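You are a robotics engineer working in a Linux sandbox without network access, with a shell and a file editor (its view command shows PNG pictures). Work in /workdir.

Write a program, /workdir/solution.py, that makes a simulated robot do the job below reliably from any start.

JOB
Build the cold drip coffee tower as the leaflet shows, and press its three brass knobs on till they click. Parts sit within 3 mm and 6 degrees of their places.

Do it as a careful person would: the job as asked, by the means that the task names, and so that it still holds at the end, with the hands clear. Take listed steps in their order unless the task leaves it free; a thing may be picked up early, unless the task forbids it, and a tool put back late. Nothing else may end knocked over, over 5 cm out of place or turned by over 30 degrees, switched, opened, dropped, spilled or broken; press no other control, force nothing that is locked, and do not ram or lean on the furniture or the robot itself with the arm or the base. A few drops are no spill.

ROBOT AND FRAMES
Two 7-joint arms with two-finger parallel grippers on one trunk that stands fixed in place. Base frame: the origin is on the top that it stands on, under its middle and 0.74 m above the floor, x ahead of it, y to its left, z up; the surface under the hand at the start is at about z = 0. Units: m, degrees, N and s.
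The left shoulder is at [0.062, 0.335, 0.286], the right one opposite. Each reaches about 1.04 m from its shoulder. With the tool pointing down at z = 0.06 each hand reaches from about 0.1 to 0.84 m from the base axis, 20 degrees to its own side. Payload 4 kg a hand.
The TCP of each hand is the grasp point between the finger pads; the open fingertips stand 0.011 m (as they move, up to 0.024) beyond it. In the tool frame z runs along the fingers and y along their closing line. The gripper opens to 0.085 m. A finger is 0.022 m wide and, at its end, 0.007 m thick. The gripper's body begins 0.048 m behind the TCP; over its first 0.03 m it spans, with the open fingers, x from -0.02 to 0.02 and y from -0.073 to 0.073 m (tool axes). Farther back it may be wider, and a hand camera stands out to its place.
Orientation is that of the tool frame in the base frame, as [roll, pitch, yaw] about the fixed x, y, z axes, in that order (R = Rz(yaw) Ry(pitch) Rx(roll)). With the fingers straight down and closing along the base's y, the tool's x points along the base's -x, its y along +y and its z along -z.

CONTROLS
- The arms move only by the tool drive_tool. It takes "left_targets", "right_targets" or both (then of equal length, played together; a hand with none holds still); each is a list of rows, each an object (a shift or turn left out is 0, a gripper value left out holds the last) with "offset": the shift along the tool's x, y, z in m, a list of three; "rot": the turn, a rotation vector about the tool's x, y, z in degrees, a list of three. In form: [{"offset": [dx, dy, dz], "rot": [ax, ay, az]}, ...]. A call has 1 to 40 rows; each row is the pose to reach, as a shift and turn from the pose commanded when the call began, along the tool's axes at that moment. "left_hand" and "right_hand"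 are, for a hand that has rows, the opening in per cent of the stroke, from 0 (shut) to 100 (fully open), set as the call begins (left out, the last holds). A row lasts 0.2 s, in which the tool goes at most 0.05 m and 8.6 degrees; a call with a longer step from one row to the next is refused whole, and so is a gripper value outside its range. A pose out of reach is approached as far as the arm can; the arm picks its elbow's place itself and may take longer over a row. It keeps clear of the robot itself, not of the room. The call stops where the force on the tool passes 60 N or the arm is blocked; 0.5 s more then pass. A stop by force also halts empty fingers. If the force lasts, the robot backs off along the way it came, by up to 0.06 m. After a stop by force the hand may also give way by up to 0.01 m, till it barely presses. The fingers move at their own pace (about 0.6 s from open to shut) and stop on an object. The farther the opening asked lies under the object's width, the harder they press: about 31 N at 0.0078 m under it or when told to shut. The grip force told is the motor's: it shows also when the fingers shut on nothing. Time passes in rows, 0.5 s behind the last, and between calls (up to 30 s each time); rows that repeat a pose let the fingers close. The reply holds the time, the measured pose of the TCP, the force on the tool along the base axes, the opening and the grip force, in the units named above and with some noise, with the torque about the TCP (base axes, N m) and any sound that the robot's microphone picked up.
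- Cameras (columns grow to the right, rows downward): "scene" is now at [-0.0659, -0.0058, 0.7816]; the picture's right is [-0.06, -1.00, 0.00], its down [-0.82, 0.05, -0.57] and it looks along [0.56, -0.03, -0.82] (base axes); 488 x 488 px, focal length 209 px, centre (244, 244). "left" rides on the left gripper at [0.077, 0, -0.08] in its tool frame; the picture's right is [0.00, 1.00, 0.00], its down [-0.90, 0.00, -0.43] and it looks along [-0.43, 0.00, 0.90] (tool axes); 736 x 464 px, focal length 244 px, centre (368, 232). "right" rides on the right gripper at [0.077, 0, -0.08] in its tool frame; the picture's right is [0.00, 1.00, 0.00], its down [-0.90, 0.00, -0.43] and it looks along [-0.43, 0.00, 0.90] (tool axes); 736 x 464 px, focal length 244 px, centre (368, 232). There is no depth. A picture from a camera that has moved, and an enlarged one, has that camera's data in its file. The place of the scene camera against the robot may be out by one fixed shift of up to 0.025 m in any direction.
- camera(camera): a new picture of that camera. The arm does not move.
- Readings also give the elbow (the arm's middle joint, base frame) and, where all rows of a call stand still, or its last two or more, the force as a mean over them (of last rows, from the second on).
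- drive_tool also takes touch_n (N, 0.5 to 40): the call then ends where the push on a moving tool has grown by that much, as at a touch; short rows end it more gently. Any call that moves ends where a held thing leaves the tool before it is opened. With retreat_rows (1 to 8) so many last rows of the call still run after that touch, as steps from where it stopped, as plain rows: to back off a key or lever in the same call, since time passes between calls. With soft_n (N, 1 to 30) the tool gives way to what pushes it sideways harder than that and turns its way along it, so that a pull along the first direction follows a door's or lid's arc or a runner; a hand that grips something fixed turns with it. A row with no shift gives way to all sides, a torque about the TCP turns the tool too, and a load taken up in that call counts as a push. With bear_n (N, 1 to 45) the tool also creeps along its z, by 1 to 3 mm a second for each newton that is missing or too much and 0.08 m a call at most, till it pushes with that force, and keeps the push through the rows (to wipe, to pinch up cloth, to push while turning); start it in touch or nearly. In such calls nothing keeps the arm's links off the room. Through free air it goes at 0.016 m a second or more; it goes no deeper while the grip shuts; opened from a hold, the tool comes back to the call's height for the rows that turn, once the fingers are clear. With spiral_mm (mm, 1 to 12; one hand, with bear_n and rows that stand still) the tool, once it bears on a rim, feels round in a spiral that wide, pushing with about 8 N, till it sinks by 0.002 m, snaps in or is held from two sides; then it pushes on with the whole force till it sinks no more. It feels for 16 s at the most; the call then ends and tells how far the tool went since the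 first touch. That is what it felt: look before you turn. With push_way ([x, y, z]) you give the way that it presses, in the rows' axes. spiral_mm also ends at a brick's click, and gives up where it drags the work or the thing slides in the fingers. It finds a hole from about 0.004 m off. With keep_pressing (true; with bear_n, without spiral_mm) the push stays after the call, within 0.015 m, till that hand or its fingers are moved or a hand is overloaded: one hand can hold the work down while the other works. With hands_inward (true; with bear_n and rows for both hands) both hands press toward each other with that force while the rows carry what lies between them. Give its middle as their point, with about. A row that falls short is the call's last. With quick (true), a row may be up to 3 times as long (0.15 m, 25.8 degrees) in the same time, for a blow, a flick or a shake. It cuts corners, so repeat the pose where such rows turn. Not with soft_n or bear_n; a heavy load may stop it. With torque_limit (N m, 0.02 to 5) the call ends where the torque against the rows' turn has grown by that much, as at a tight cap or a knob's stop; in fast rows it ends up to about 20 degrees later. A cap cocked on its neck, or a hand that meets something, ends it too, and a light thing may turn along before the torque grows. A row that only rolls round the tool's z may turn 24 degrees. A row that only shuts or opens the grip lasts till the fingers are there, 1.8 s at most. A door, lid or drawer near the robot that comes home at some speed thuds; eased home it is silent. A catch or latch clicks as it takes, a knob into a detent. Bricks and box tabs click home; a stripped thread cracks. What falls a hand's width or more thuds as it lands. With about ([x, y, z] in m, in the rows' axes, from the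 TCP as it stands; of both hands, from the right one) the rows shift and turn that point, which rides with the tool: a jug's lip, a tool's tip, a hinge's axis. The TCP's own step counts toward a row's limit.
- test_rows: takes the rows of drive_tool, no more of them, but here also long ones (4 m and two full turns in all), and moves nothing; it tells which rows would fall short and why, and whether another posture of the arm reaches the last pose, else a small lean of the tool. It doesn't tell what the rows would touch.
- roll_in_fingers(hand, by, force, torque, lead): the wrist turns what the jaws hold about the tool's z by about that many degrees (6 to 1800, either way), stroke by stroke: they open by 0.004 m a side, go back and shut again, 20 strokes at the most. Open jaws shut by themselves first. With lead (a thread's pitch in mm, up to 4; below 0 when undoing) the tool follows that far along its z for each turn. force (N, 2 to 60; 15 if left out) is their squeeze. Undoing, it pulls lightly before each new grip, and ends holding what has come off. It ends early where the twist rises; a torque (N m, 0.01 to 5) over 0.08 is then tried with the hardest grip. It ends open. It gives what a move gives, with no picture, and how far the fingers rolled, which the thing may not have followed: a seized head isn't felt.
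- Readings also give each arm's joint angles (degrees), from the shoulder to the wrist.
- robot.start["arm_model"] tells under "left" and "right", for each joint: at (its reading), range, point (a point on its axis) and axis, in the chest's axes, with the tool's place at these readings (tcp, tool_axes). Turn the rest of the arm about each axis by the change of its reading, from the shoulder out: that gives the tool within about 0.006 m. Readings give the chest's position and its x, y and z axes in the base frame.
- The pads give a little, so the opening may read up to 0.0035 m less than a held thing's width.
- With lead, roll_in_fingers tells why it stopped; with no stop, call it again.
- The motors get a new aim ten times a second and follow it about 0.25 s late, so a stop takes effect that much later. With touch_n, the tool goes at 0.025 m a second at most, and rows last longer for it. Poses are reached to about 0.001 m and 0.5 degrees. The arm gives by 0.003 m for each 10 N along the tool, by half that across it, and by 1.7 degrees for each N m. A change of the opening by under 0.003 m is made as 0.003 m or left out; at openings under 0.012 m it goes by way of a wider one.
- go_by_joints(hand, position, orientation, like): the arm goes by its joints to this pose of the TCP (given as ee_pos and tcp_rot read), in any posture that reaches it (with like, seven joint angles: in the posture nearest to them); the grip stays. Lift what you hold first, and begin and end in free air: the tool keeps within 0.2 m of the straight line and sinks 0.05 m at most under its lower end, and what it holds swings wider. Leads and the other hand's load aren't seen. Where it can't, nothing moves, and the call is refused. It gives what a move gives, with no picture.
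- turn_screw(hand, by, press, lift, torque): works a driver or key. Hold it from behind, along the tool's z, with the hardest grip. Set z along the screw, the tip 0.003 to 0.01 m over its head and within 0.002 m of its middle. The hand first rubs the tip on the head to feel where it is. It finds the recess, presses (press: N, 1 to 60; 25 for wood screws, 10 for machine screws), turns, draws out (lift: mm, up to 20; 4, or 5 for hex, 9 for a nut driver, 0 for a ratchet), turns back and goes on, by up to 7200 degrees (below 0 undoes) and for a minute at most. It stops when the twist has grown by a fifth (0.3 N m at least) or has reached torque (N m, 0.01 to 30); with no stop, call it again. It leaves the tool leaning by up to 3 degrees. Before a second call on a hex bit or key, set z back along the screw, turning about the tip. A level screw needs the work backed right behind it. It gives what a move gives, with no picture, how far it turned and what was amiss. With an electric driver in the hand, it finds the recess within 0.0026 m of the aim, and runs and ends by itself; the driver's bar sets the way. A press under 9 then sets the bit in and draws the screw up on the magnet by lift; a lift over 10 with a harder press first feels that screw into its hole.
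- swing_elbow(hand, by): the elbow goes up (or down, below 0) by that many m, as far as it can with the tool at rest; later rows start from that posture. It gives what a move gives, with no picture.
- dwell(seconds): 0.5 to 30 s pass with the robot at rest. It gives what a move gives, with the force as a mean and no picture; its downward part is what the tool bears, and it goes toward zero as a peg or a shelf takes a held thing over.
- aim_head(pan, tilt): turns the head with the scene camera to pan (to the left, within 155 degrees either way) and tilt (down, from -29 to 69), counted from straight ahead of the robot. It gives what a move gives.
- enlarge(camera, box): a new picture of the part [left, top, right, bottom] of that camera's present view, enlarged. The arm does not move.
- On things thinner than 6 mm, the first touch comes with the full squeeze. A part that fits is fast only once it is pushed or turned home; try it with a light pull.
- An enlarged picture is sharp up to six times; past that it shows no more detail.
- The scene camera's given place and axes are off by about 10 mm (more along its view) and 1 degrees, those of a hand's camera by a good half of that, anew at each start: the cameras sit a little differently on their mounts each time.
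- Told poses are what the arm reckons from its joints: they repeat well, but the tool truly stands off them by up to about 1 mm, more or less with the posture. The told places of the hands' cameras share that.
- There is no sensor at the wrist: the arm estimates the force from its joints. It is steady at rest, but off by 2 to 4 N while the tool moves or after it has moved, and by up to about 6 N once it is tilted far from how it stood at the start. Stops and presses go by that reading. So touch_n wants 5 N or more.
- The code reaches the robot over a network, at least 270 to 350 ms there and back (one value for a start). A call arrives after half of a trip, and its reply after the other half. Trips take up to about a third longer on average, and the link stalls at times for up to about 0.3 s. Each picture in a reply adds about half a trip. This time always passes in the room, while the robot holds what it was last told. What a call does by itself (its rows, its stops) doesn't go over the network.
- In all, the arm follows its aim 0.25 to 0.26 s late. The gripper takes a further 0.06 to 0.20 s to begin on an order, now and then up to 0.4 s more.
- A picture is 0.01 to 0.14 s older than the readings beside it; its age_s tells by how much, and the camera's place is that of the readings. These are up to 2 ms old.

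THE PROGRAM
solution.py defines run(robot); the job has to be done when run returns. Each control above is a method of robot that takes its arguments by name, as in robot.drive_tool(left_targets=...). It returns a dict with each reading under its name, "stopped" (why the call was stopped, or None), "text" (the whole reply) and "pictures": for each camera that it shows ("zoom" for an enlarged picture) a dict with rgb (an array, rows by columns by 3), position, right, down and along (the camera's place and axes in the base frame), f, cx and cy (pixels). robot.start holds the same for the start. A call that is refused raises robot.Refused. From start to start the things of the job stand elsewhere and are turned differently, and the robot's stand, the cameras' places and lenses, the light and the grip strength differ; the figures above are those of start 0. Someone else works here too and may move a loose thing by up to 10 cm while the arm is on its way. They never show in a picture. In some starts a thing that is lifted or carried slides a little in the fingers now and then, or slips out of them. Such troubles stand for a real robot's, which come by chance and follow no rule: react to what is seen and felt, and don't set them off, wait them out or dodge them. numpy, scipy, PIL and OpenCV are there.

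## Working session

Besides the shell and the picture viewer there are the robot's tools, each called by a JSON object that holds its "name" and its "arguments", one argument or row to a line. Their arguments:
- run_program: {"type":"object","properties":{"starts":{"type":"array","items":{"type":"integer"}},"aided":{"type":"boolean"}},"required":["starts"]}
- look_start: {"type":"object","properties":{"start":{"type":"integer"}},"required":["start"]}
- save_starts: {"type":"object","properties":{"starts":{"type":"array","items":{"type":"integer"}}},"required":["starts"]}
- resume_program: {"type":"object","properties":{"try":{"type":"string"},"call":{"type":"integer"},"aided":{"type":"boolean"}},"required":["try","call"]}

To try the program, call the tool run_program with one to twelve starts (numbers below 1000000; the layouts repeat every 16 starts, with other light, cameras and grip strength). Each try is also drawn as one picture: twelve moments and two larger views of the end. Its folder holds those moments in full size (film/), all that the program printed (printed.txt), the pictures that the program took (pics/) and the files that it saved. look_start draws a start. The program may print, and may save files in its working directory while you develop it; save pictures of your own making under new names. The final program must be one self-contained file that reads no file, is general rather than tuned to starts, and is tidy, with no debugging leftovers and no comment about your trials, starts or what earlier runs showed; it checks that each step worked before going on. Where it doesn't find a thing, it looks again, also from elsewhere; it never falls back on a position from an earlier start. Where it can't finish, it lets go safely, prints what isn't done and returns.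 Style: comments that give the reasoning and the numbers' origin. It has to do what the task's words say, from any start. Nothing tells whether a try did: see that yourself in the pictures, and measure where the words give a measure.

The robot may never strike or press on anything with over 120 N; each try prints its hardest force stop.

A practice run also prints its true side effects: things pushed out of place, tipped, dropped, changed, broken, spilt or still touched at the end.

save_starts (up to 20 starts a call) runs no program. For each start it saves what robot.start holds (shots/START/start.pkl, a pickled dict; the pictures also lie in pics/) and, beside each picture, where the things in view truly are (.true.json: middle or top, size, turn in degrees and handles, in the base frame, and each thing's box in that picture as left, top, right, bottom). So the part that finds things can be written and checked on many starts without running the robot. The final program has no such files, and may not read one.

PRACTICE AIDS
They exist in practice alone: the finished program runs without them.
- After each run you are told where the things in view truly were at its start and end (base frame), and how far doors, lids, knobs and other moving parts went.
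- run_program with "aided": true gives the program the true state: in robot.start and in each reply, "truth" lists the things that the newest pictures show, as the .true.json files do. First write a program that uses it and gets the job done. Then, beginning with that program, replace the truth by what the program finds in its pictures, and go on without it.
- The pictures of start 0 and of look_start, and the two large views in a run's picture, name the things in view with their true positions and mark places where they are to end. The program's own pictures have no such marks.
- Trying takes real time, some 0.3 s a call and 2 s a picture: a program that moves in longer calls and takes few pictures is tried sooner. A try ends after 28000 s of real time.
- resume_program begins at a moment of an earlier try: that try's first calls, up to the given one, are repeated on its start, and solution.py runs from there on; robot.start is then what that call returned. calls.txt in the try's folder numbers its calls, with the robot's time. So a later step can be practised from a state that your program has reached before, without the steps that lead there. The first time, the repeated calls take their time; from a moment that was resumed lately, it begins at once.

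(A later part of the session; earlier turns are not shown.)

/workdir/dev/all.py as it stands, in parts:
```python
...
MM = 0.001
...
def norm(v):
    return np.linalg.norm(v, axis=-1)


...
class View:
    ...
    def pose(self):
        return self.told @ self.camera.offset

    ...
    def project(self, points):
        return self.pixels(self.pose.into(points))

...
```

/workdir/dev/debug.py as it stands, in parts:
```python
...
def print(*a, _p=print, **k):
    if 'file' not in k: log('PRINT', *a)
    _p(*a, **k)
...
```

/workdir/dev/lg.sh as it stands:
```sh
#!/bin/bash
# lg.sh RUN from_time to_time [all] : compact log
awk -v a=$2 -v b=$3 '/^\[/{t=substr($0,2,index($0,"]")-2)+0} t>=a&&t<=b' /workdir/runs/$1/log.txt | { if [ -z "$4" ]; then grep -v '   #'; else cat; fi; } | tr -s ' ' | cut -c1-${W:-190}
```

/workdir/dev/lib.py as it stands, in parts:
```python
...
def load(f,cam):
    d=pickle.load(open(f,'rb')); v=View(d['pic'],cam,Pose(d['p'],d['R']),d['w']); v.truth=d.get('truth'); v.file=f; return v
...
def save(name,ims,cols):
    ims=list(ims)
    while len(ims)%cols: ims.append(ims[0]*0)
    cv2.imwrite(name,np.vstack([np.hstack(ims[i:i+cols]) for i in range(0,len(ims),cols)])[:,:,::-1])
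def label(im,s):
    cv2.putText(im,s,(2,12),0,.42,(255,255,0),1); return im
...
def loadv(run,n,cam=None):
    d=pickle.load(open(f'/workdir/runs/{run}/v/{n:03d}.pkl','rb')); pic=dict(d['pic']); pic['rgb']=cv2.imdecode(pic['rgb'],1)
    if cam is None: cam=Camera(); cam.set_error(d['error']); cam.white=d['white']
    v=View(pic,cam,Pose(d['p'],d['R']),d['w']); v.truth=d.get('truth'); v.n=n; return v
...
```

```bash
cd /workdir && W=210 dev/lg.sh 015_start43 441 510 | grep -v "^\[.*FIT.*moved.*\(post\|cup\|bowl\|lid\|needle\|shelf\)"; echo ......; W=200 dev/lg.sh 015_start43 538 690 all | grep -v "^\[.*FIT.*moved.*\(post\|cup\|bowl\|lid\|needle\)"
```

```text
[ 441.2] FAULT drop knob 9 17 [318.5 -11.1 224.1]
[ 444.2] PRINT knob: it slipped out of the fingers
[ 458.3] FIT53 [59, 60, 61] 0.00 moved [0. 0. 0.] knob [ 476.2 -131.3 241.5] tilt 0.0 err [ -32.8 -142.3 223.5] true tilt 0
[ 458.3] FIT56 [59, 60, 61] 0.84 moved [ 0.1 0.2 -0.2] knob [509.6 11.6 17.6] tilt 0.7 err [ 0.6 0.6 -0.4] true tilt 0
[ 458.3] FIT57 [59, 60, 61] 0.79 moved [ 0. 0.2 -0.3] knob [377.1 -27.4 17.6] tilt 0.6 err [ 59.1 -16.4 -0.4] true tilt 0
[ 458.3] SEARCH knob [59, 60, 61] 0.3s 
 0.87 knob [317.5 -11. 17. ] tilt 0.7 err [-0.5 -0. -1. ] true tilt 0
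[ 458.3] ===== knob 12
[ 458.3] PLAN knob [317.5 -11. 17. ] tilt 0.7 err [-0.5 -0. -1. ] true tilt 0 cost 1.62 hold 0.0 w 18 pitch 0 HOME take tilt 1 head -140 leave tilt 0 head -155 2.3s
[ 466.3] FIT58 [62] 0.85 moved [-0.7 -0.6 -0.1] knob [316.8 -11.7 16.9] tilt 0.4 err [-1.2 -0.7 -1.1] true tilt 0
[ 475.9] FIT59 [63] 0.75 moved [-0.2 -0.3 0.2] knob [ 475.9 -130.7 273.8] tilt 0.1 err [-1.1 -0.7 -1.2] true tilt 0
[ 481.0] LOWER True [ 0.3 -0. 0.9]
[ 483.9] FIT61 [64] 0.88 moved [ 0.3 -0.1 0.4] knob [ 476.4 -131.5 241.9] tilt 0.5 err [-0.6 -0.5 -1.1] true tilt 0
[ 492.8] ===== knob 13
[ 492.8] PLAN knob [377.1 -27.4 17.6] tilt 0.6 err [-131.9 -38.4 -0.4] true tilt 0 cost 1.75 hold 0.0 w 18 pitch 0 HOME take tilt 1 head -140 leave tilt 0 head -145 2.0s
[ 498.6] FIT62 [65] 0.67 moved [-0.4 -0.3 -0.1] knob [376.7 -27.7 17.5] tilt 0.7 err [-132.3 -38.7 -0.5] true tilt 0
[ 508.3] FIT63 [66] 0.78 moved [-0.4 -0.1 -0.7] knob [478.3 -63.3 273. ] tilt 0.9 err [ 1.3 67.7 31. ] true tilt 0
......
[ 538.5] #220 drive 18 {} -> [507.9 14.3 176.1] F [-1.7, -0.8, -0.5] w 0.0 q [ 11 55 -62 71 48 80 51] ez 0.53 stopped in row 6 : the held thing left the tool; the commanded pose is now the measured on
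[ 538.5] PRINT knob: it slipped out of the fingers
[ 544.8] #221 drive 27 {} -> [508.2 14.8 232.8] F [-0.3, -1.4, 0.6] w 0.0 q [ 24 41 -28 65 18 78 -88] ez 0.6 
[ 546.4] #222 drive 4 {} -> [507.7 14.2 259.3] F [-1.0, -0.9, 1.4] w 0.0 q [ 25 40 -26 62 17 82 -100] ez 0.61 
[ 551.1] #224 drive 17 {} -> [507.9 14.3 260.3] F [-2.4, -2.4, -1.5] w 0.0 q [ 17 44 -47 61 31 86 -19] ez 0.59 
[ 555.8] #226 drive 17 {} -> [507.8 13.8 259.6] F [-1.6, -0.4, -1.5] w 0.0 q [ 12 51 -66 61 45 91 63] ez 0.56 
[ 555.8] FIT67 [69, 70, 71] 0.00 moved [0. 0. 0.] knob [ 545.8 -129.8 241.5] tilt 0.0 err [68.8 1.2 -0.5] true tilt 0
[ 555.8] SEARCH knob [69, 70, 71] 5.9s 
 0.55 knob [469. 32.4 17. ] tilt 92.6 err [ 1. -1.6 0. ] true tilt 90
[ 555.8] ===== knob 14
[ 555.8] PLAN knob [469. 32.4 17. ] tilt 92.6 err [ 1. -1.6 0. ] true tilt 90 cost 43.51 hold 6.9 w 18 pitch 110 rest [566.3 43.2 16.8] tilt 90 take tilt 20 head 134 leave tilt 20 head -38 4.3s
[ 573.0] #228 drive 27 {} -> [481.9 27.4 236.1] F [-1.3, -2.0, 1.4] w 0.0 q [ 20 50 -35 52 11 93 -72] ez 0.56 
[ 575.9] #229 drive 10 {} -> [478.2 27.2 79.4] F [-1.0, -0.3, 0.8] w 0.0 q [ 20 59 -29 64 9 74 -87] ez 0.51 
[ 575.9] FIT70 [72] 0.59 moved [ 0.6 -2. -0.1] knob [469.6 30.4 17. ] tilt 92.5 err [ 1.6 -3.6 -0. ] true tilt 90
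[ 579.5] #231 drive 12 {'touch_n': 8, 'right_hand': 31.8} -> [479.4 26.7 37.7] F [-0.5, -0.7, 3.3] w 26.9 q [ 20 62 -28 66 10 69 -86] ez 0.49 
[ 581.1] #232 drive 2 {'right_hand': 0.0} -> [479.6 26.8 37.9] F [0.3, -1.1, 3.3] w 19.2 q [ 20 62 -28 66 10 69 -86] ez 0.49 
[ 589.2] #233 drive 36 {} -> [543. 45.7 92. ] F [-1.6, 0.5, 0.4] w 19.2 q [ 25 60 -46 65 54 76 36] ez 0.5 
[ 591.6] #234 drive 8 {} -> [557.8 50.4 57.2] F [-1.8, 1.8, -0.4] w 19.2 q [ 27 64 -46 67 64 74 61] ez 0.47 
[ 591.6] FIT71 [73] 0.53 moved [ 0.2 -0.1 0.9] knob [566.6 43.7 37.3] tilt 89.4 err [-3.4 3.7 0.3] true tilt 99
[ 594.2] #236 drive 6 {'touch_n': 8} -> [558.4 49.6 41.1] F [-0.1, -1.0, 1.1] w 19.2 q [ 27 66 -45 67 65 73 61] ez 0.46 
[ 595.9] #237 drive 6 {'touch_n': 8} -> [557.3 50.9 38.3] F [-2.1, -1.8, -0.3] w 19.2 q [ 27 66 -46 67 66 73 60] ez 0.46 TOUCH row 5
[ 595.9] LOWER True [-0.5 1. 1.5]
[ 597.3] #238 drive 2 {'right_hand': 31.8} -> [557.5 50.2 37.6] F [-2.6, -0.8, -0.2] w 27.2 q [ 27 66 -46 67 66 74 60] ez 0.46 
[ 598.7] #239 drive 3 {} -> [557.6 50.4 79.8] F [-2.2, -0.5, -3.0] w 27.2 q [ 27 63 -47 66 63 77 63] ez 0.48 
[ 598.7] FIT72 [74] 0.40 moved [0. 0. 0.] knob [566.3 43.2 16.8] tilt 90.0 err [ 0.3 1.2 -0.2] true tilt 90
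[ 598.7] PRINT knob: it did not stay as it was set down
[ 605.6] #241 drive 28 {} -> [558. 49.8 132.1] F [-1.2, -1.4, -0.1] w 27.2 q [ 26 54 -31 59 30 72 -69] ez 0.53 
[ 608.0] #242 drive 8 {} -> [557.5 51.3 260.3] F [-1.3, -1.9, -1.1] w 26.9 q [ 30 50 -24 41 18 91 -97] ez 0.56 
[ 612.7] #244 drive 17 {} -> [557.7 50.3 259.3] F [-2.5, -2.0, 0.6] w 27.2 q [ 26 53 -41 40 31 94 -13] ez 0.54 
[ 617.4] #246 drive 17 {} -> [557.6 50.2 260.4] F [-2.7, -2.3, 0.7] w 27.2 q [ 22 55 -54 41 42 96 74] ez 0.53 
[ 617.4] FIT73 [75, 76, 77] 0.00 moved [0. 0. 0.] knob [ 545.8 -129.8 241.5] tilt 0.0 err [68.8 1.2 -0.5] true tilt 0
[ 617.4] SEARCH knob [75, 76, 77] 2.9s 
 0.52 knob [564.3 40.9 10.7] tilt 81.9 err [-1.7 -1.1 -6.3] true tilt 90
[ 617.4] ===== knob 14
[ 617.4] PLAN knob [564.3 40.9 10.7] tilt 81.9 err [-1.7 -1.1 -6.3] true tilt 90 cost 16.26 hold 1.5 w 18 pitch 75 HOME take tilt 7 head 136 leave tilt 75 head 75 1.3s
[ 628.4] #248 drive 26 {'right_hand': 31.8} -> [559. 45.7 128. ] F [-2.9, -0.7, -1.5] w 26.9 q [ 32 53 -20 60 23 70 -83] ez 0.54 
[ 630.4] #249 drive 6 {'right_hand': 31.8} -> [559.6 45.2 75.5] F [-2.2, -1.5, 1.3] w 27.2 q [ 33 56 -17 63 23 64 -97] ez 0.52 
[ 630.4] FIT76 [78] 0.54 moved [-0.1 1.2 -0.1] knob [564.2 42.1 10.6] tilt 80.8 err [-1.8 0.1 -6.4] true tilt 90
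[ 634.5] #251 drive 13 {'touch_n': 8, 'right_hand': 31.8} -> [560.4 45.2 32.9] F [-2.5, -0.2, 1.7] w 26.9 q [ 32 59 -16 64 23 59 -96] ez 0.5 TOUCH row 13
[ 635.9] #252 drive 2 {'right_hand': 0.0} -> [560.5 45.4 33.4] F [-2.8, 0.8, 2.0] w 18.9 q [ 32 59 -16 64 23 59 -96] ez 0.5 
[ 642.5] #253 drive 29 {} -> [ 540.1 -149.8 282.7] F [1.3, 0.7, -3.1] w 18.9 q [-52 54 -61 110 -51 39 -53] ez 0.54 
[ 642.5] FIT77 [79] 0.36 moved [0. 0. 0.] knob [ 545.5 -129. 273.2] tilt 0.4 err [1.5 7. 0.2] true tilt 90
[ 642.5] FIT78 [79] 0.59 moved [-0.7 2.1 3.8] knob [ 544.8 -126.9 277. ] tilt 15.8 err [0.8 9.1 4. ] true tilt 90
[ 642.5] FIT79 [79] 0.72 moved [-0.8 -0.6 1.2] shelf [ 499.7 -107.9 228.2] tilt 0.4 err [-1.3 -0.9 1.2] true tilt 0
[ 646.1] #255 drive 7 {} -> [ 541.7 -150.2 285.6] F [-0.1, 0.3, -3.2] w 18.9 q [-44 38 -52 104 -43 44 -71] ez 0.62 
[ 646.1] FIT80 [80] 0.64 moved [-0. 0.9 -1.5] knob [ 545.7 -128.7 272.4] tilt 1.1 err [ 0.7 10.3 1.4] true tilt 90
[ 646.1] FIT81 [80] 0.88 moved [1. 1.2 0.4] shelf [ 500.6 -106.7 227.4] tilt 0.1 err [-0.4 0.3 0.4] true tilt 0
[ 648.5] #257 drive 5 {'touch_n': 8} -> [ 541.4 -150.9 270.7] F [-0.1, -0.6, -1.5] w 18.9 q [-44 39 -52 106 -42 41 -71] ez 0.61 
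[ 650.9] #258 drive 7 {'touch_n': 8} -> [ 541.9 -150.2 255.7] F [-0.1, -3.0, 1.5] w 18.9 q [-44 41 -53 107 -43 38 -68] ez 0.6 TOUCH row 7
[ 650.9] LOWER True [0.2 0.4 0.6]
[ 652.2] #259 drive 2 {'right_hand': 31.8} -> [ 542.1 -150.3 255.8] F [-0.5, -1.4, 0.3] w 27.2 q [-44 41 -52 107 -42 39 -69] ez 0.61 
[ 653.6] #260 drive 3 {} -> [ 541.6 -150.7 293.9] F [-0.4, -1.2, -0.2] w 27.2 q [-44 36 -52 104 -42 44 -74] ez 0.63 
[ 653.6] FIT82 [81] 0.50 moved [-2.2 -0.2 -3.7] knob [ 543.7 -129.6 237.8] tilt 1.6 err [ 1.7 21.4 -3.2] true tilt 89
[ 653.6] PRINT knob: it is not seen in its place
[ 661.1] #262 drive 30 {} -> [ 542.2 -150.5 289.2] F [-0.8, -0.9, -1.2] w 27.2 q [-25 37 -64 82 21 68 11] ez 0.63 
[ 664.7] #263 drive 14 {} -> [ 541.3 -151.3 288.9] F [-2.7, -2.5, 0.0] w 27.2 q [-11 45 -69 70 41 91 61] ez 0.59 
[ 669.4] #265 drive 17 {} -> [ 541.3 -150.9 288.7] F [-3.1, 0.7, -1.1] w 27.2 q [ -5 36 -48 70 27 84 -19] ez 0.63 
[ 674.1] #267 drive 17 {} -> [ 542.1 -150.1 288.9] F [-2.5, -0.5, -1.0] w 27.2 q [ 6 32 -26 70 13 81 -100] ez 0.65 
[ 674.1] FIT83 [82, 83, 84] 0.28 moved [0. 0. 0.] knob [ 545.9 -129.4 241.5] tilt 0.0 err [ 3.9 21.6 0.5] true tilt 89
[ 674.1] SEARCH knob [82, 83, 84] 9.9s 
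 0.79 knob [ 470.5 -149. 37.1] tilt 86.0 err [ -6.5 -18. -204.9] true tilt 0
[ 674.1] ===== knob 14
[ 674.1] PRINT knob: none is to be seen where the hand can take it
```

```bash
cd /workdir/dev && cat sf.py && cat > cr.py <<'EOF'
# cr.py RUN x,y,z(mm) half(mm) views... [RUN ...] : crops round a point, with the true pose of the nearest thing
from lib import *
ims=[]; A=sys.argv[1:]
while A:
    run,pt,half=A[0],np.array(list(map(float,A[1].split(','))))*MM,float(A[2])*MM; A=A[3:]
    while A and A[0].isdigit():
        v=loadv('%s'%run,int(A.pop(0))); c=v.project(pt); sc=160/(half*v.f/norm(pt-v.pose.p))
        M=np.array([[sc,0,160-sc*c[0]],[0,sc,160-sc*c[1]]]); im=cv2.warpAffine(v.rgb,M,(320,320),flags=cv2.INTER_CUBIC)
        ims.append(label((255*(im/255.)**.8).astype(np.uint8),f'{run[-2:]} {v.n} x{sc:.1f}'))
save('/workdir/pics/cr.png',ims,min(len(ims),4))
EOF
OMP_NUM_THREADS=1 python cr.py 015_start43 468,34,17 25 69 70 71 72 015_start43 570,40,37 25 73 015_start43 566,42,17 25 74 75 76 77 78 015_start43 544,-136,273 25 79 80; python - <<'EOF'
import pickle
d=pickle.load(open('/workdir/runs/015_start43/v/072.pkl','rb'))
print([t for t in d['truth'] if 'knob' in t['name']])
EOF
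```

```text
# sf.py run k k k ... : draws the fits
from lib import *
run=sys.argv[1]; ims=[]
for k in sys.argv[2:]:
    if '_' in k: run=k; continue
    d=loadfit(run,int(k))
    for v in d['V']:
        if len(v.edges(d['t'],d['O'])[0])>2: ims.append(label(draw2(v,d['t'],d['O'],420),f"{run[4:]} fit{k} v{v.n} {d['t'].shape.name} {d['merit']:.2f}"))
save('/workdir/pics/sf.png',ims,min(3,len(ims)))
[{'name': 'brass knob', 'centre': [0.468, 0.034, 0.017], 'size': [0.018, 0.018, 0.019], 'yaw': -57.0, 'tilt': 90, 'foot_top_z': [0.007, 0.027]}, {'name': 'brass knob', 'centre': [0.477, -0.131, 0.242], 'size': [0.018, 0.018, 0.019], 'yaw': 152.0, 'tilt': 0, 'foot_top_z': [0.232, 0.251]}]
```

View /workdir/pics/cr.png

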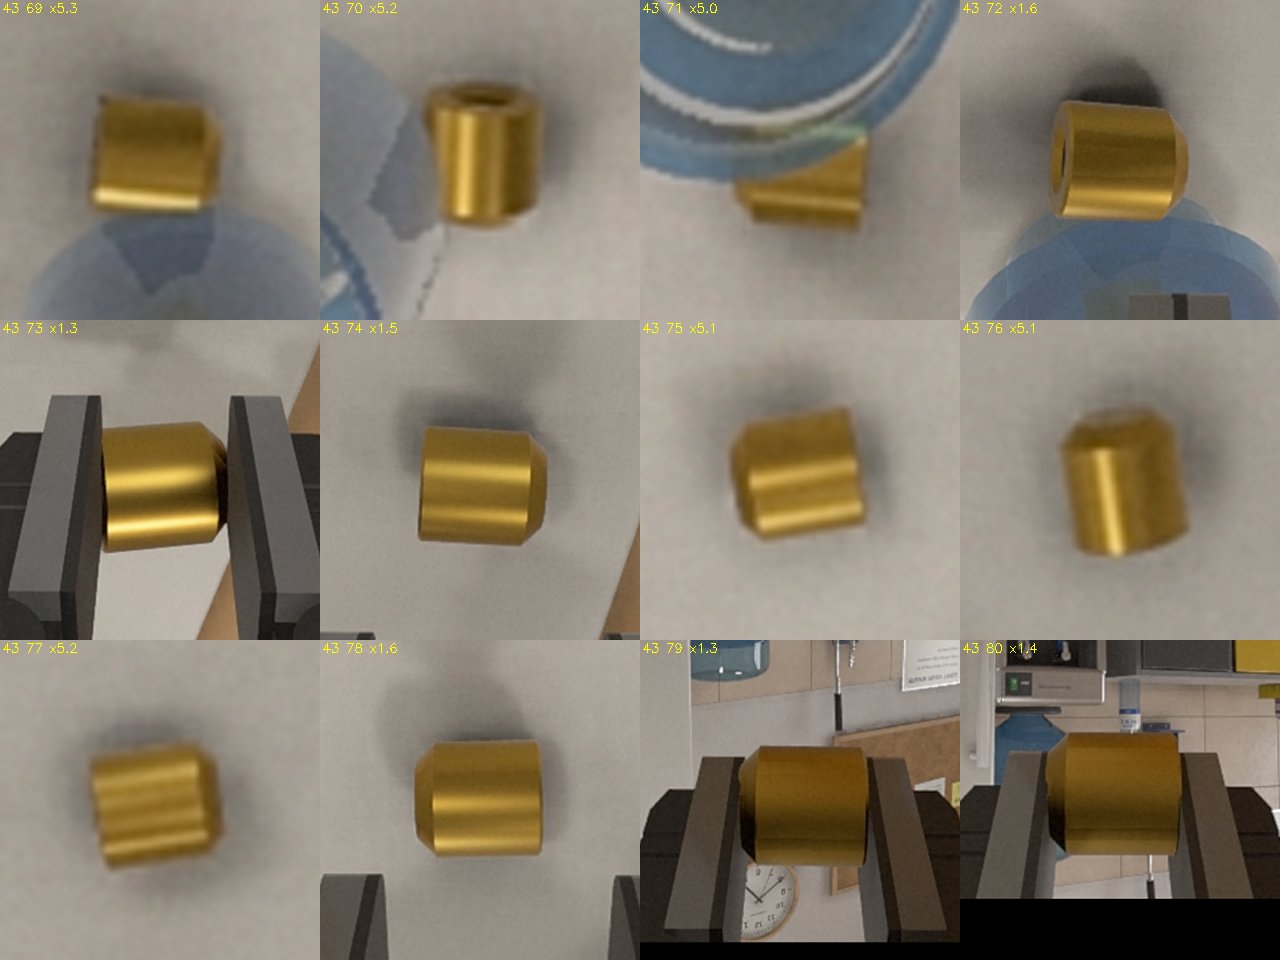

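```bash
cd /workdir && F='^\[.*FIT.*moved.*\(post\|cup\|bowl\|lid\|needle\|shelf\)'; W=180 dev/lg.sh 015_start46 591 680 | grep -v "$F"; echo; W=180 dev/lg.sh 015_start24 700 1060 | grep -v "$F" | head -60
```

```text
[ 591.8] PRINT knob: it slipped out of the fingers
[ 610.0] FIT67 [73, 74, 75] 0.00 moved [0. 0. 0.] knob [ 510.6 -165.1 241.5] tilt 0.0 err [174.6 -46.1 222.5] true tilt 135
[ 610.0] SEARCH knob [73, 74, 75] 4.6s 
 0.60 knob [ 336.4 -118.4 9.2] tilt 174.8 err [ 0.4 0.6 -9.8] true tilt 135
[ 610.0] ===== knob 14
[ 610.0] PLAN knob [ 336.4 -118.4 9.2] tilt 174.8 err [ 0.4 0.6 -9.8] true tilt 135 cost 42.82 hold 10.9 w 18 pitch 135 rest [ 647.3 -109.3 16.8] tilt 90 take tilt 43 head -16 leav
[ 623.6] FIT70 [76] 0.32 moved [0. 0. 0.] knob [ 336.4 -118.4 9.2] tilt 174.8 err [ 0.4 0.6 -9.8] true tilt 135
[ 623.6] PRINT knob: it is no longer where it was
[ 644.5] FIT73 [77, 78, 79] 0.54 moved [-0.2 -0.4 -0.1] knob [ 336.2 -118.8 9.1] tilt 174.1 err [ 0.2 0.2 -9.9] true tilt 135
[ 644.5] ===== knob 14
[ 644.5] PLAN knob [ 336.2 -118.8 9.1] tilt 174.1 err [ 0.2 0.2 -9.9] true tilt 135 cost 42.80 hold 10.9 w 18 pitch 135 rest [ 647.3 -109.3 16.8] tilt 90 take tilt 42 head -15 leav
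[ 653.4] FIT74 [80] 0.30 moved [0. 0. 0.] knob [ 336.2 -118.8 9.1] tilt 174.1 err [ 0.2 0.2 -9.9] true tilt 135
[ 653.4] PRINT knob: it is no longer where it was
[ 674.2] FIT77 [81, 82, 83] 0.54 moved [-0.2 0.4 -0.1] knob [ 336. -118.5 9. ] tilt 173.3 err [ 0. 0.5 -10. ] true tilt 135
[ 674.2] ===== knob 14
[ 674.2] PLAN knob [ 336. -118.5 9. ] tilt 173.3 err [ 0. 0.5 -10. ] true tilt 135 cost 42.76 hold 10.9 w 18 pitch 135 rest [ 647.3 -109.3 16.8] tilt 90 take tilt 42 head -15 leave

[ 720.9] SEARCH knob [86, 87, 88] 7.6s 
 0.51 knob [ 387.3 -426.9 17.4] tilt 98.9 err [ 61.3 -400.9 -0.6] true tilt 0 
 0.48 knob [ 401.9 -450.6 11.9] tilt 94.5 err [ 75.9 -424.6 -6.1] true tilt 0
[ 746.7] FIT77 [89, 90, 91] 0.53 moved [-0.1 -0.2 0.1] knob [ 387.2 -427.2 17.4] tilt 99.0 err [ 61.2 -401.2 -0.6] true tilt 0
[ 746.7] SEARCH knob [89, 90, 91] 8.0s 
 0.51 knob [ 380. -414.5 9.2] tilt 95.3 err [ 54. -388.5 -8.8] true tilt 0
[ 746.7] ===== knob 12
[ 746.7] PLAN knob [298.1 14.6 16.9] tilt 90.9 err [ 2.1 3.6 -1.1] true tilt 0 cost 21.14 hold 1.5 w 18 pitch 90 rest [140.9 42.7 16.8] tilt 90 take tilt 1 head -152 leave tilt 0 h
[ 770.9] FIT78 [92] 0.60 moved [-2.8 -1.7 0.3] knob [295.3 12.9 17.2] tilt 90.5 err [-0.7 1.9 -0.8] true tilt 0
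[ 782.0] FIT79 [93] 0.58 moved [-0.2 -0.8 -0. ] knob [140. 42.1 37. ] tilt 90.6 err [-0. 1.1 -0. ] true tilt 1
[ 786.3] LOWER True [-0.2 0.1 0.8]
[ 789.2] FIT80 [94] 0.59 moved [ 0.2 0.5 -0.1] knob [141. 43.1 16.7] tilt 89.6 err [ 0. 1.1 -1.3] true tilt 0
[ 789.2] ===== knob 12
[ 789.2] PLAN knob [141. 43.1 16.7] tilt 89.6 err [ 0. 1.1 -1.3] true tilt 0 cost 17.38 hold 4.0 w 18 pitch 60 HOME take tilt 30 head 153 leave tilt 60 head -95 8.0s
[ 807.0] FIT81 [95] 0.54 moved [ 0.1 -0.2 0.4] knob [141.1 42.9 17.1] tilt 90.7 err [ 0.1 0.9 -0.9] true tilt 0
[ 819.2] FIT82 [96] 0.34 moved [0. 0. 0.] knob [ 441.2 -167.6 272.1] tilt 0.1 err [0.2 1.4 2.1] true tilt 90
[ 819.2] FIT83 [96] 0.42 moved [0. 0. 0.] knob [ 441.2 -167.6 272.1] tilt 0.1 err [0.2 1.4 2.1] true tilt 90
[ 824.4] LOWER False [ 0.9 -0. 13.7]
[ 826.6] FIT85 [97] 0.35 moved [0. 0. 0.] knob [ 441.8 -165.9 273.2] tilt 0.1 err [-0.2 2.1 2.2] true tilt 90
[ 826.6] FIT86 [97] 0.34 moved [0. 0. 0.] knob [ 441.8 -165.9 273.2] tilt 0.1 err [-0.2 2.1 2.2] true tilt 90
[ 831.9] LOWER False [ 0.2 0.3 13.8]
[ 834.1] FIT88 [98] 0.31 moved [0. 0. 0.] knob [ 441. -166.2 273.2] tilt 0.4 err [-0. 1.8 2.2] true tilt 90
[ 834.1] FIT89 [98] 0.44 moved [0. 0. 0.] knob [ 441. -166.2 273.2] tilt 0.4 err [-0. 1.8 2.2] true tilt 90
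[ 839.3] LOWER False [ 0.2 1. 13.4]
[ 841.6] FIT91 [99] 0.31 moved [0. 0. 0.] knob [ 441.4 -165.7 272.7] tilt 0.2 err [0.4 1.3 1.7] true tilt 90
[ 841.6] FIT92 [99] 0.44 moved [0. 0. 0.] knob [ 441.4 -165.7 272.7] tilt 0.2 err [0.4 1.3 1.7] true tilt 90
[ 846.8] LOWER False [ 0.9 0.7 12.9]
[ 849.1] FIT94 [100] 0.37 moved [0. 0. 0.] knob [ 441.7 -166. 273.7] tilt 0.3 err [0.7 2. 1.7] true tilt 90
[ 849.1] FIT95 [100] 0.41 moved [0. 0. 0.] knob [ 441.7 -166. 273.7] tilt 0.3 err [0.7 2. 1.7] true tilt 90
[ 854.6] LOWER False [ 0.5 -0.1 12.3]
[ 856.8] FIT97 [101] 0.36 moved [0. 0. 0.] knob [ 441. -166. 273.6] tilt 0.3 err [0. 2. 0.6] true tilt 90
[ 856.8] FIT98 [101] 0.40 moved [0. 0. 0.] knob [ 441. -166. 273.6] tilt 0.3 err [0. 2. 0.6] true tilt 90
[ 862.8] LOWER False [ 0.7 -0.1 12.3]
[ 865.0] FIT100 [102] 0.32 moved [0. 0. 0.] knob [ 442. -165.1 273.2] tilt 0.2 err [0. 1.9 1.2] true tilt 90
[ 865.0] FIT101 [102] 0.41 moved [0. 0. 0.] knob [ 442. -165.1 273.2] tilt 0.2 err [0. 1.9 1.2] true tilt 90
[ 870.3] LOWER False [ 0.5 0.1 12.2]
[ 872.6] FIT103 [103] 0.30 moved [0. 0. 0.] knob [ 441.5 -166.3 273.1] tilt 0.1 err [0.5 1.7 1.1] true tilt 90
[ 872.6] FIT104 [103] 0.45 moved [0. 0. 0.] knob [ 441.5 -166.3 273.1] tilt 0.1 err [0.5 1.7 1.1] true tilt 90
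[ 878.1] LOWER False [ 0.7 -0.2 12.5]
[ 880.3] FIT106 [104] 0.34 moved [0. 0. 0.] knob [ 442.4 -165.3 273.1] tilt 0.3 err [0.4 1.7 1.1] true tilt 90
[ 880.3] FIT107 [104] 0.49 moved [0. 0. 0.] knob [ 442.4 -165.3 273.1] tilt 0.3 err [0.4 1.7 1.1] true tilt 90
[ 885.5] LOWER False [-0.5 0.2 12.2]
[ 886.7] PRINT knob: it would not go into its place
[ 897.2] FIT109 [105] 0.36 moved [0. 0. 0.] knob [ 646.4 -107.7 36.2] tilt 0.4 err [0.4 0.3 1.2] true tilt 90
[ 897.2] FIT110 [105] 0.49 moved [0. 0. 0.] knob [ 646.4 -107.7 36.2] tilt 0.4 err [0.4 0.3 1.2] true tilt 90
[ 902.7] LOWER True [-0.2 0.2 0.4]
[ 949.7] FIT112 [109, 110, 111] 0.46 moved [0. 0. 0.] knob [ 647.9 -107.5 17.5] tilt 0.0 err [-0.1 0.5 0.5] true tilt 90
[ 949.7] SEARCH knob [109, 110, 111] 5.5s 
 0.48 knob [458. -86.2 147. ] tilt 87.1 err [132. -60.2 129. ] true tilt 0
[ 973.5] SEARCH knob [112, 113, 114] 6.9s 
 0.41 knob [369.4 15.4 17.1] tilt 85.9 err [43.4 41.4 -0.9] true tilt 0
[1004.0] FIT118 [115, 116, 117, 118, 119, 120] 0.40 moved [0. 0. 0.] knob [ 387.2 -427.2 17.4] tilt 99.0 err [ 61.2 -401.2 -0.6] true tilt 0
[1004.0] FIT119 [115, 116, 117, 118, 119, 120] 0.37 moved [0. 0. 0.] knob [ 380. -414.5 9.2] tilt 95.3 err [ 54. -388.5 -8.8] true tilt 0
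[1004.0] SEARCH knob [115, 116, 117, 118, 119, 120] 19.0s 
 0.79 knob [325.8 -25.7 13. ] tilt 178.9 err [-0.2 0.3 -5. ] true tilt 0 
 0.71 knob [369. 13. 17.5] tilt 2.8 err [43. 39. -0.5] true tilt 0 
 0.56 knob [ 649.6 -109.2 9.1] tilt 178.7 err [ 1.6 -1.2 -7.9] true tilt 90
[1004.0] ===== knob 12
[1004.0] PLAN knob [369. 13. 17.5] tilt 2.8 err [43. 39. -0.5] true tilt 0 cost 2.54 hold 0.0 w 18 pitch 0 HOME take tilt 3 head -130 leave tilt 0 head -105 9.3s
[1037.1] FIT120 [121] 0.72 moved [-1.6 0.6 -0.5] knob [367.4 13.6 17. ] tilt 1.9 err [41.4 39.6 -1. ] true tilt 0
```

```bash
cd /workdir && F='^\[.*FIT.*moved.*\(post\|cup\|bowl\|lid\|needle\|shelf\)'; W=180 dev/lg.sh 015_start24 520 700 | grep -v "$F" | cut -c1-150 | head -40; cd dev; OMP_NUM_THREADS=1 python cr.py 015_start46 336,-119,19 30 73 74 75 76 015_start24 296,11,18 30 92 015_start24 141,42,18 30 95 015_start24 387,-427,17 60 86 89
```

```text
[ 525.7] FAULT drop shelf 9 18 [299.3 1.4 228.7]
[ 529.0] PRINT shelf: it slipped out of the fingers
[ 546.5] FIT60 [64, 65, 66] 0.23 moved [0. 0. 0.] knob [295.9 12. 17.1] tilt 0.6 err [ 0.9 1. -0.9] true tilt 0
[ 546.5] FIT61 [64, 65, 66] 0.16 moved [0. 0. 0.] knob [369.5 13.3 17.8] tilt 0.8 err [43.5 39.3 -0.2] true tilt 0
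[ 546.5] FIT62 [64, 65, 66] 0.16 moved [0. 0. 0.] knob [326.5 -25.4 16.4] tilt 0.4 err [ 0.5 0.6 -1.6] true tilt 0
[ 546.5] SEARCH shelf [64, 65, 66] 5.5s 
 0.77 shelf [334.5 28.7 30.1] tilt 12.6 err [-0.5 0.7 0.1] true tilt 13
[ 546.5] SEARCH knob [64, 65, 66] 2.4s 
 0.74 knob [298.1 14.6 16.9] tilt 90.9 err [ 3.1 3.6 -1.1] true tilt 0 
 0.33 knob [ 464.2 -102.6 147.7] tilt 176.8 err [138.2 -76.6 129.7] true tilt 0
[ 574.1] SEARCH knob [67, 68, 69] 4.8s 
 0.19 knob [ 447.8 -158.4 147.1] tilt 89.8 err [ 121.8 -132.4 129.1] true tilt 0 
 0.17 knob [413.8 -64.8 16.4] tilt 86.3 err [ 87.8 -38.8 -1.6] true tilt 0
[ 601.3] SEARCH knob [70, 71, 72, 73, 74, 75] 15.3s 
 0.52 knob [ 385.4 -456.6 7. ] tilt 89.6 err [ 59.4 -430.6 -11. ] true tilt 0 
 0.42 knob [ 383.9 -486.4 15.6] tilt 89.6 err [ 57.9 -460.4 -2.4] true tilt 0
[ 632.4] FIT69 [76, 77, 78] 0.22 moved [0. 0. 0.] knob [ 385.4 -456.6 7. ] tilt 89.6 err [ 59.4 -430.6 -11. ] true tilt 0
[ 632.4] SEARCH knob [76, 77, 78] 6.0s 
 0.55 knob [ 381.8 -402.5 10.6] tilt 79.2 err [ 55.8 -376.5 -7.4] true tilt 0 
 0.53 knob [ 400.3 -443.3 15.9] tilt 83.7 err [ 74.3 -417.3 -2.1] true tilt 0
[ 632.4] ===== shelf 11
[ 632.4] PLAN shelf [335. 28.6 30.1] tilt 12.4 err [-0. 0.6 0.1] true tilt 13 cost 5.08 hold 2.0 w 41 pitch 10 HOME take tilt 5 head 116 leave tilt 10
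[ 660.3] LOWER True [0.5 0.4 0.8]
[ 663.2] ===== knob 12
[ 663.2] PLAN knob [ 381.8 -402.5 10.6] tilt 79.2 err [ 55.8 -376.5 -7.4] true tilt 0 cost 18.07 hold 5.4 w 18 pitch 60 HOME take tilt 19 head -160 le
[ 678.9] FIT74 [82] 0.25 moved [0. 0. 0.] knob [ 381.8 -402.5 10.6] tilt 79.2 err [ 55.8 -376.5 -7.4] true tilt 0
[ 678.9] PRINT knob: it is no longer where it was
[ 695.6] FIT75 [83, 84, 85] 0.50 moved [0. 0. 0.] knob [ 381.8 -402.5 10.6] tilt 79.2 err [ 55.8 -376.5 -7.4] true tilt 0
[ 695.6] FIT76 [83, 84, 85] 0.44 moved [0. 0. 0.] knob [ 400.3 -443.3 15.9] tilt 83.7 err [ 74.3 -417.3 -2.1] true tilt 0
[ 695.6] SEARCH knob [83, 84, 85] 6.8s 
 0.50 knob [ 383.8 -408.3 11.4] tilt 84.8 err [ 57.8 -382.3 -6.6] true tilt 0 
 0.42 knob [ 401.9 -451.1 11.6] tilt 95.0 err [ 75.9 -425.1 -6.4] true tilt 0
```

View /workdir/pics/cr.png

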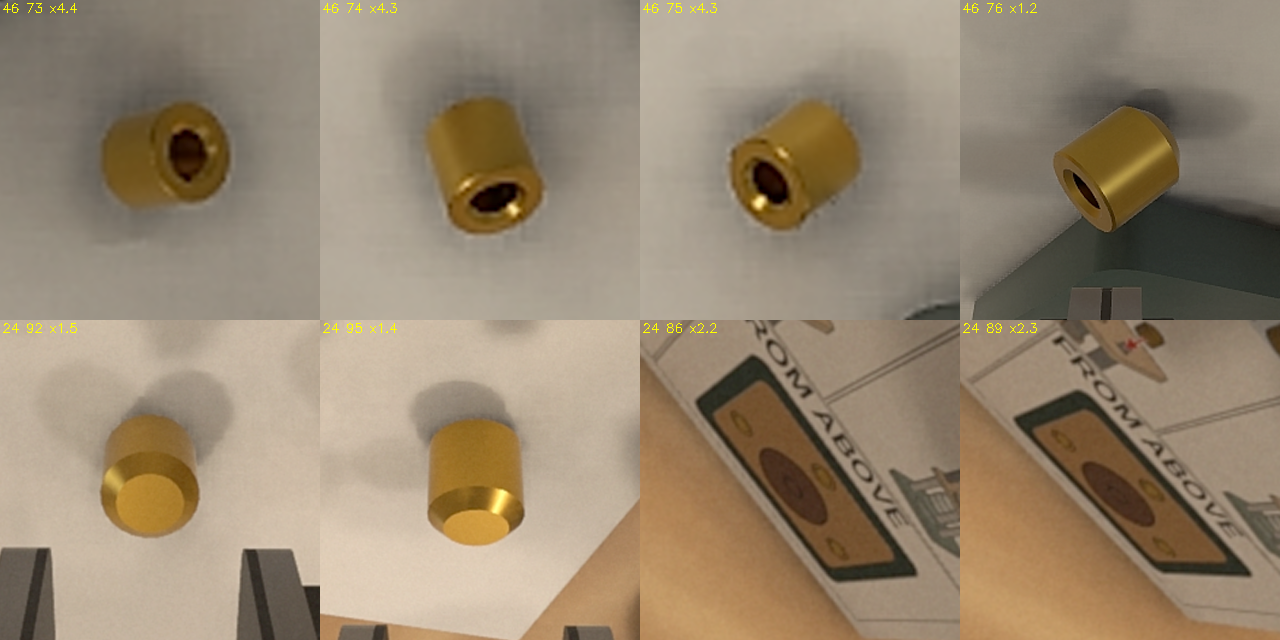

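```bash
cd /workdir && F='^\[.*FIT.*moved.*\(cup\|bowl\|lid\|needle\|shelf\|knob\)'; W=260 dev/lg.sh 015_start48 489 600 all | grep -v "$F" | sed 's/the commanded pose.*//' | head -42; echo; W=330 dev/lg.sh 015_start47 640 690 all | grep -v FIT | cut -c1-300 | head -16
```

```text
[ 489.6] #176 drive 9 {} -> [439.7 -59.8 257.3] F [-0.1, -1.4, -3.1] w 15.9 q [ 26 25 -14 85 6 71 8] ez 0.67 
[ 489.6] FAULT drop short post 9 14 [439.7 -59.8 257.3]
[ 491.4] #177 drive 2 {'right_hand': 28.2} -> [476.6 -61.3 282.4] F [-1.7, 0.5, -1.4] w 24.4 q [ 26 27 -11 76 5 77 -2] ez 0.66 
[ 493.2] #178 drive 3 {'right_hand': 0.0} -> [476.5 -61.3 282.4] F [-1.7, 0.5, -1.5] w 0.0 q [ 26 27 -11 76 5 77 -2] ez 0.66 
[ 493.2] PRINT short post: it slipped out of the fingers
[ 497.8] #179 drive 18 {} -> [478.2 -60.9 267.7] F [0.4, 0.7, 10.0] w 0.0 q [ 39 27 10 79 -5 74 -85] ez 0.66 
[ 499.7] #180 drive 5 {} -> [478.1 -60.6 267.6] F [-0.8, -1.2, 22.5] w 0.0 q [ 39 27 10 79 -4 74 -86] ez 0.66 
[ 501.6] #181 drive 5 {} -> [477. -60.7 267.5] F [-1.2, 1.3, 33.9] w 0.0 q [ 39 27 10 78 -5 75 -85] ez 0.66 
[ 501.6] PRINT short post: the arm did not get where it should
[ 507.5] #182 drive 25 {} -> [477.8 -58.3 267.4] F [-0.5, -3.9, 46.6] w 0.0 q [ 16 30 -28 78 14 75 58] ez 0.65 
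[ 509.5] #183 drive 8 {} -> [478.5 -58.2 268.3] F [0.4, -0.6, 4.0] w 0.0 q [ 14 30 -31 78 16 75 69] ez 0.65 stopped in row 6 : the force on the tool passed its limit at 60 N (the readings are from after the stop); 
[ 511.6] #184 drive 6 {} -> [478.1 -58.9 268.1] F [-0.2, 2.3, 16.9] w 0.0 q [ 14 31 -33 77 17 76 77] ez 0.65 
[ 511.6] PRINT short post: the arm did not get where it should
[ 517.6] #185 drive 25 {} -> [479.5 -59.1 267.4] F [-0.8, -1.0, 26.3] w 0.0 q [ 35 27 4 78 -3 74 -66] ez 0.66 
[ 520.0] #186 drive 8 {} -> [479.9 -58.3 267.5] F [0.3, -1.5, 36.6] w 0.0 q [ 38 28 9 78 -4 75 -85] ez 0.66 
[ 521.9] #187 drive 5 {} -> [479.7 -58.7 267.4] F [1.5, -0.6, 47.2] w 0.0 q [ 38 27 9 78 -4 74 -85] ez 0.66 
[ 521.9] PRINT short post: the arm did not get where it should
[ 523.7] #188 drive 25 {} -> [479.7 -56.2 268.2] F [-0.2, 0.0, 3.4] w 0.0 q [ 37 27 8 79 -4 73 -79] ez 0.66 stopped in row 5 : the force on the tool passed its limit at 61 N (the readings are from after the stop); 
[ 529.6] #189 drive 25 {} -> [479.9 -58. 262.1] F [-0.2, 1.4, 7.8] w 0.0 q [ 15 31 -29 77 15 75 65] ez 0.65 
[ 531.4] #190 drive 4 {} -> [480.4 -58.1 262. ] F [-0.5, 0.1, 10.0] w 0.0 q [ 14 32 -32 77 17 76 77] ez 0.65 
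[ 536.2] #192 drive 17 {} -> [479.8 -59.1 262.3] F [-0.1, 2.6, 14.1] w 0.0 q [ 26 29 -11 78 5 74 -3] ez 0.66 
[ 541.1] #194 drive 17 {} -> [478.8 -60.6 252.5] F [0.1, -0.4, -1.9] w 0.0 q [ 39 28 10 79 -5 74 -85] ez 0.66 
[ 543.0] #195 drive 5 {} -> [480.1 -58.6 260.2] F [0.9, -1.0, -0.6] w 0.0 q [ 39 28 10 78 -5 74 -85] ez 0.66 
[ 543.0] FIT45 [56, 57, 58] 0.30 moved [0. 0. 0.] short post [477.5 -60.9 191. ] tilt 0.0 err [ 4.5 6.1 -1. ] true tilt 5
[ 543.0] SEARCH short post [56, 57, 58] 29.4s 
 0.37 short post [546.4 -80.1 60.5] tilt 5.5 err [ 73.4 -13.1 -131.5] true tilt 5
[ 579.2] #197 drive 24 {} -> [537.9 -77.4 259. ] F [-1.8, -0.4, -2.2] w 0.0 q [ 15 36 -24 68 14 79 59] ez 0.63 
[ 581.0] #198 drive 5 {} -> [546.5 -80. 260.2] F [-2.0, -0.2, -1.4] w 0.0 q [ 12 38 -29 66 18 80 78] ez 0.62 
[ 585.9] #200 drive 17 {} -> [546.4 -80.3 260.3] F [-0.9, 1.6, -1.4] w 0.0 q [23 35 -8 67 4 79 -2] ez 0.63 
[ 590.9] #202 drive 17 {} -> [546.5 -79.5 259.9] F [-1.5, 0.8, -0.1] w 0.0 q [ 34 35 13 67 -7 79 -84] ez 0.63 
[ 590.9] SEARCH short post [59, 60, 61] 21.7s 
 0.74 short post [476.6 -62.3 191.8] tilt 0.3 err [-1.4 0.7 0.8] true tilt 0
[ 590.9] ===== short post 9
[ 590.9] PLAN short post [476.6 -62.3 191.8] tilt 0.3 err [-1.4 0.7 0.8] true tilt 0 cost 0.17 hold 0.0 w 16 pitch 0 HOME take tilt 0 head -140 leave tilt 0 head -145 7.6s

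[ 641.7] #242 drive 20 {} -> [508.7 -99.5 340.8] F [0.6, -1.3, -0.3] w 0.0 q [22 28 -8 64 4 89 15] ez 0.66 
[ 645.4] #244 drive 11 {} -> [ 665.1 -254.4 340.1] F [-1.2, -0.3, -1.2] w 0.0 q [ 5 46 -6 31 4 103 37] ez 0.58 
[ 648.6] #246 drive 9 {} -> [ 581.3 -395.5 341. ] F [0.7, 0.3, -0.6] w 0.0 q [-9 30 -4 60 2 90 51] ez 0.65 
[ 652.5] #248 drive 12 {} -> [ 395.3 -212.9 341.2] F [0.7, -1.1, -1.5] w 0.0 q [ 8 7 -12 93 2 80 24] ez 0.7 
[ 656.4] #250 drive 12 {} -> [211.5 -29.1 340.7] F [0.4, -0.7, -1.9] w 0.0 q [ 34 5 -32 96 3 80 -21] ez 0.71 
[ 659.8] #252 drive 10 {} -> [352.6 56.2 339.4] F [-1.7, 0.8, 1.4] w 0.0 q [ 36 26 -28 69 12 87 -17] ez 0.66 
[ 659.8] SEARCH bowl [75, 76, 77, 78, 79, 80] 54.1s 
 0.51 bowl [-28.3 4.5 32.8] tilt 93.2 err [28399.7 42257.5 60787.8] true tilt 114
[ 659.8] ===== bowl 15
[ 659.8] PLAN bowl [-28.3 4.5 32.8] tilt 93.2 err [28399.7 42257.5 60787.8] true tilt 114 cost 24.53 hold 7.0 w 58 pitch 90 rest [175.7 76.6 36.9] tilt 90 take tilt 3 head -92 leave tilt 0 head -30 5.4s
```

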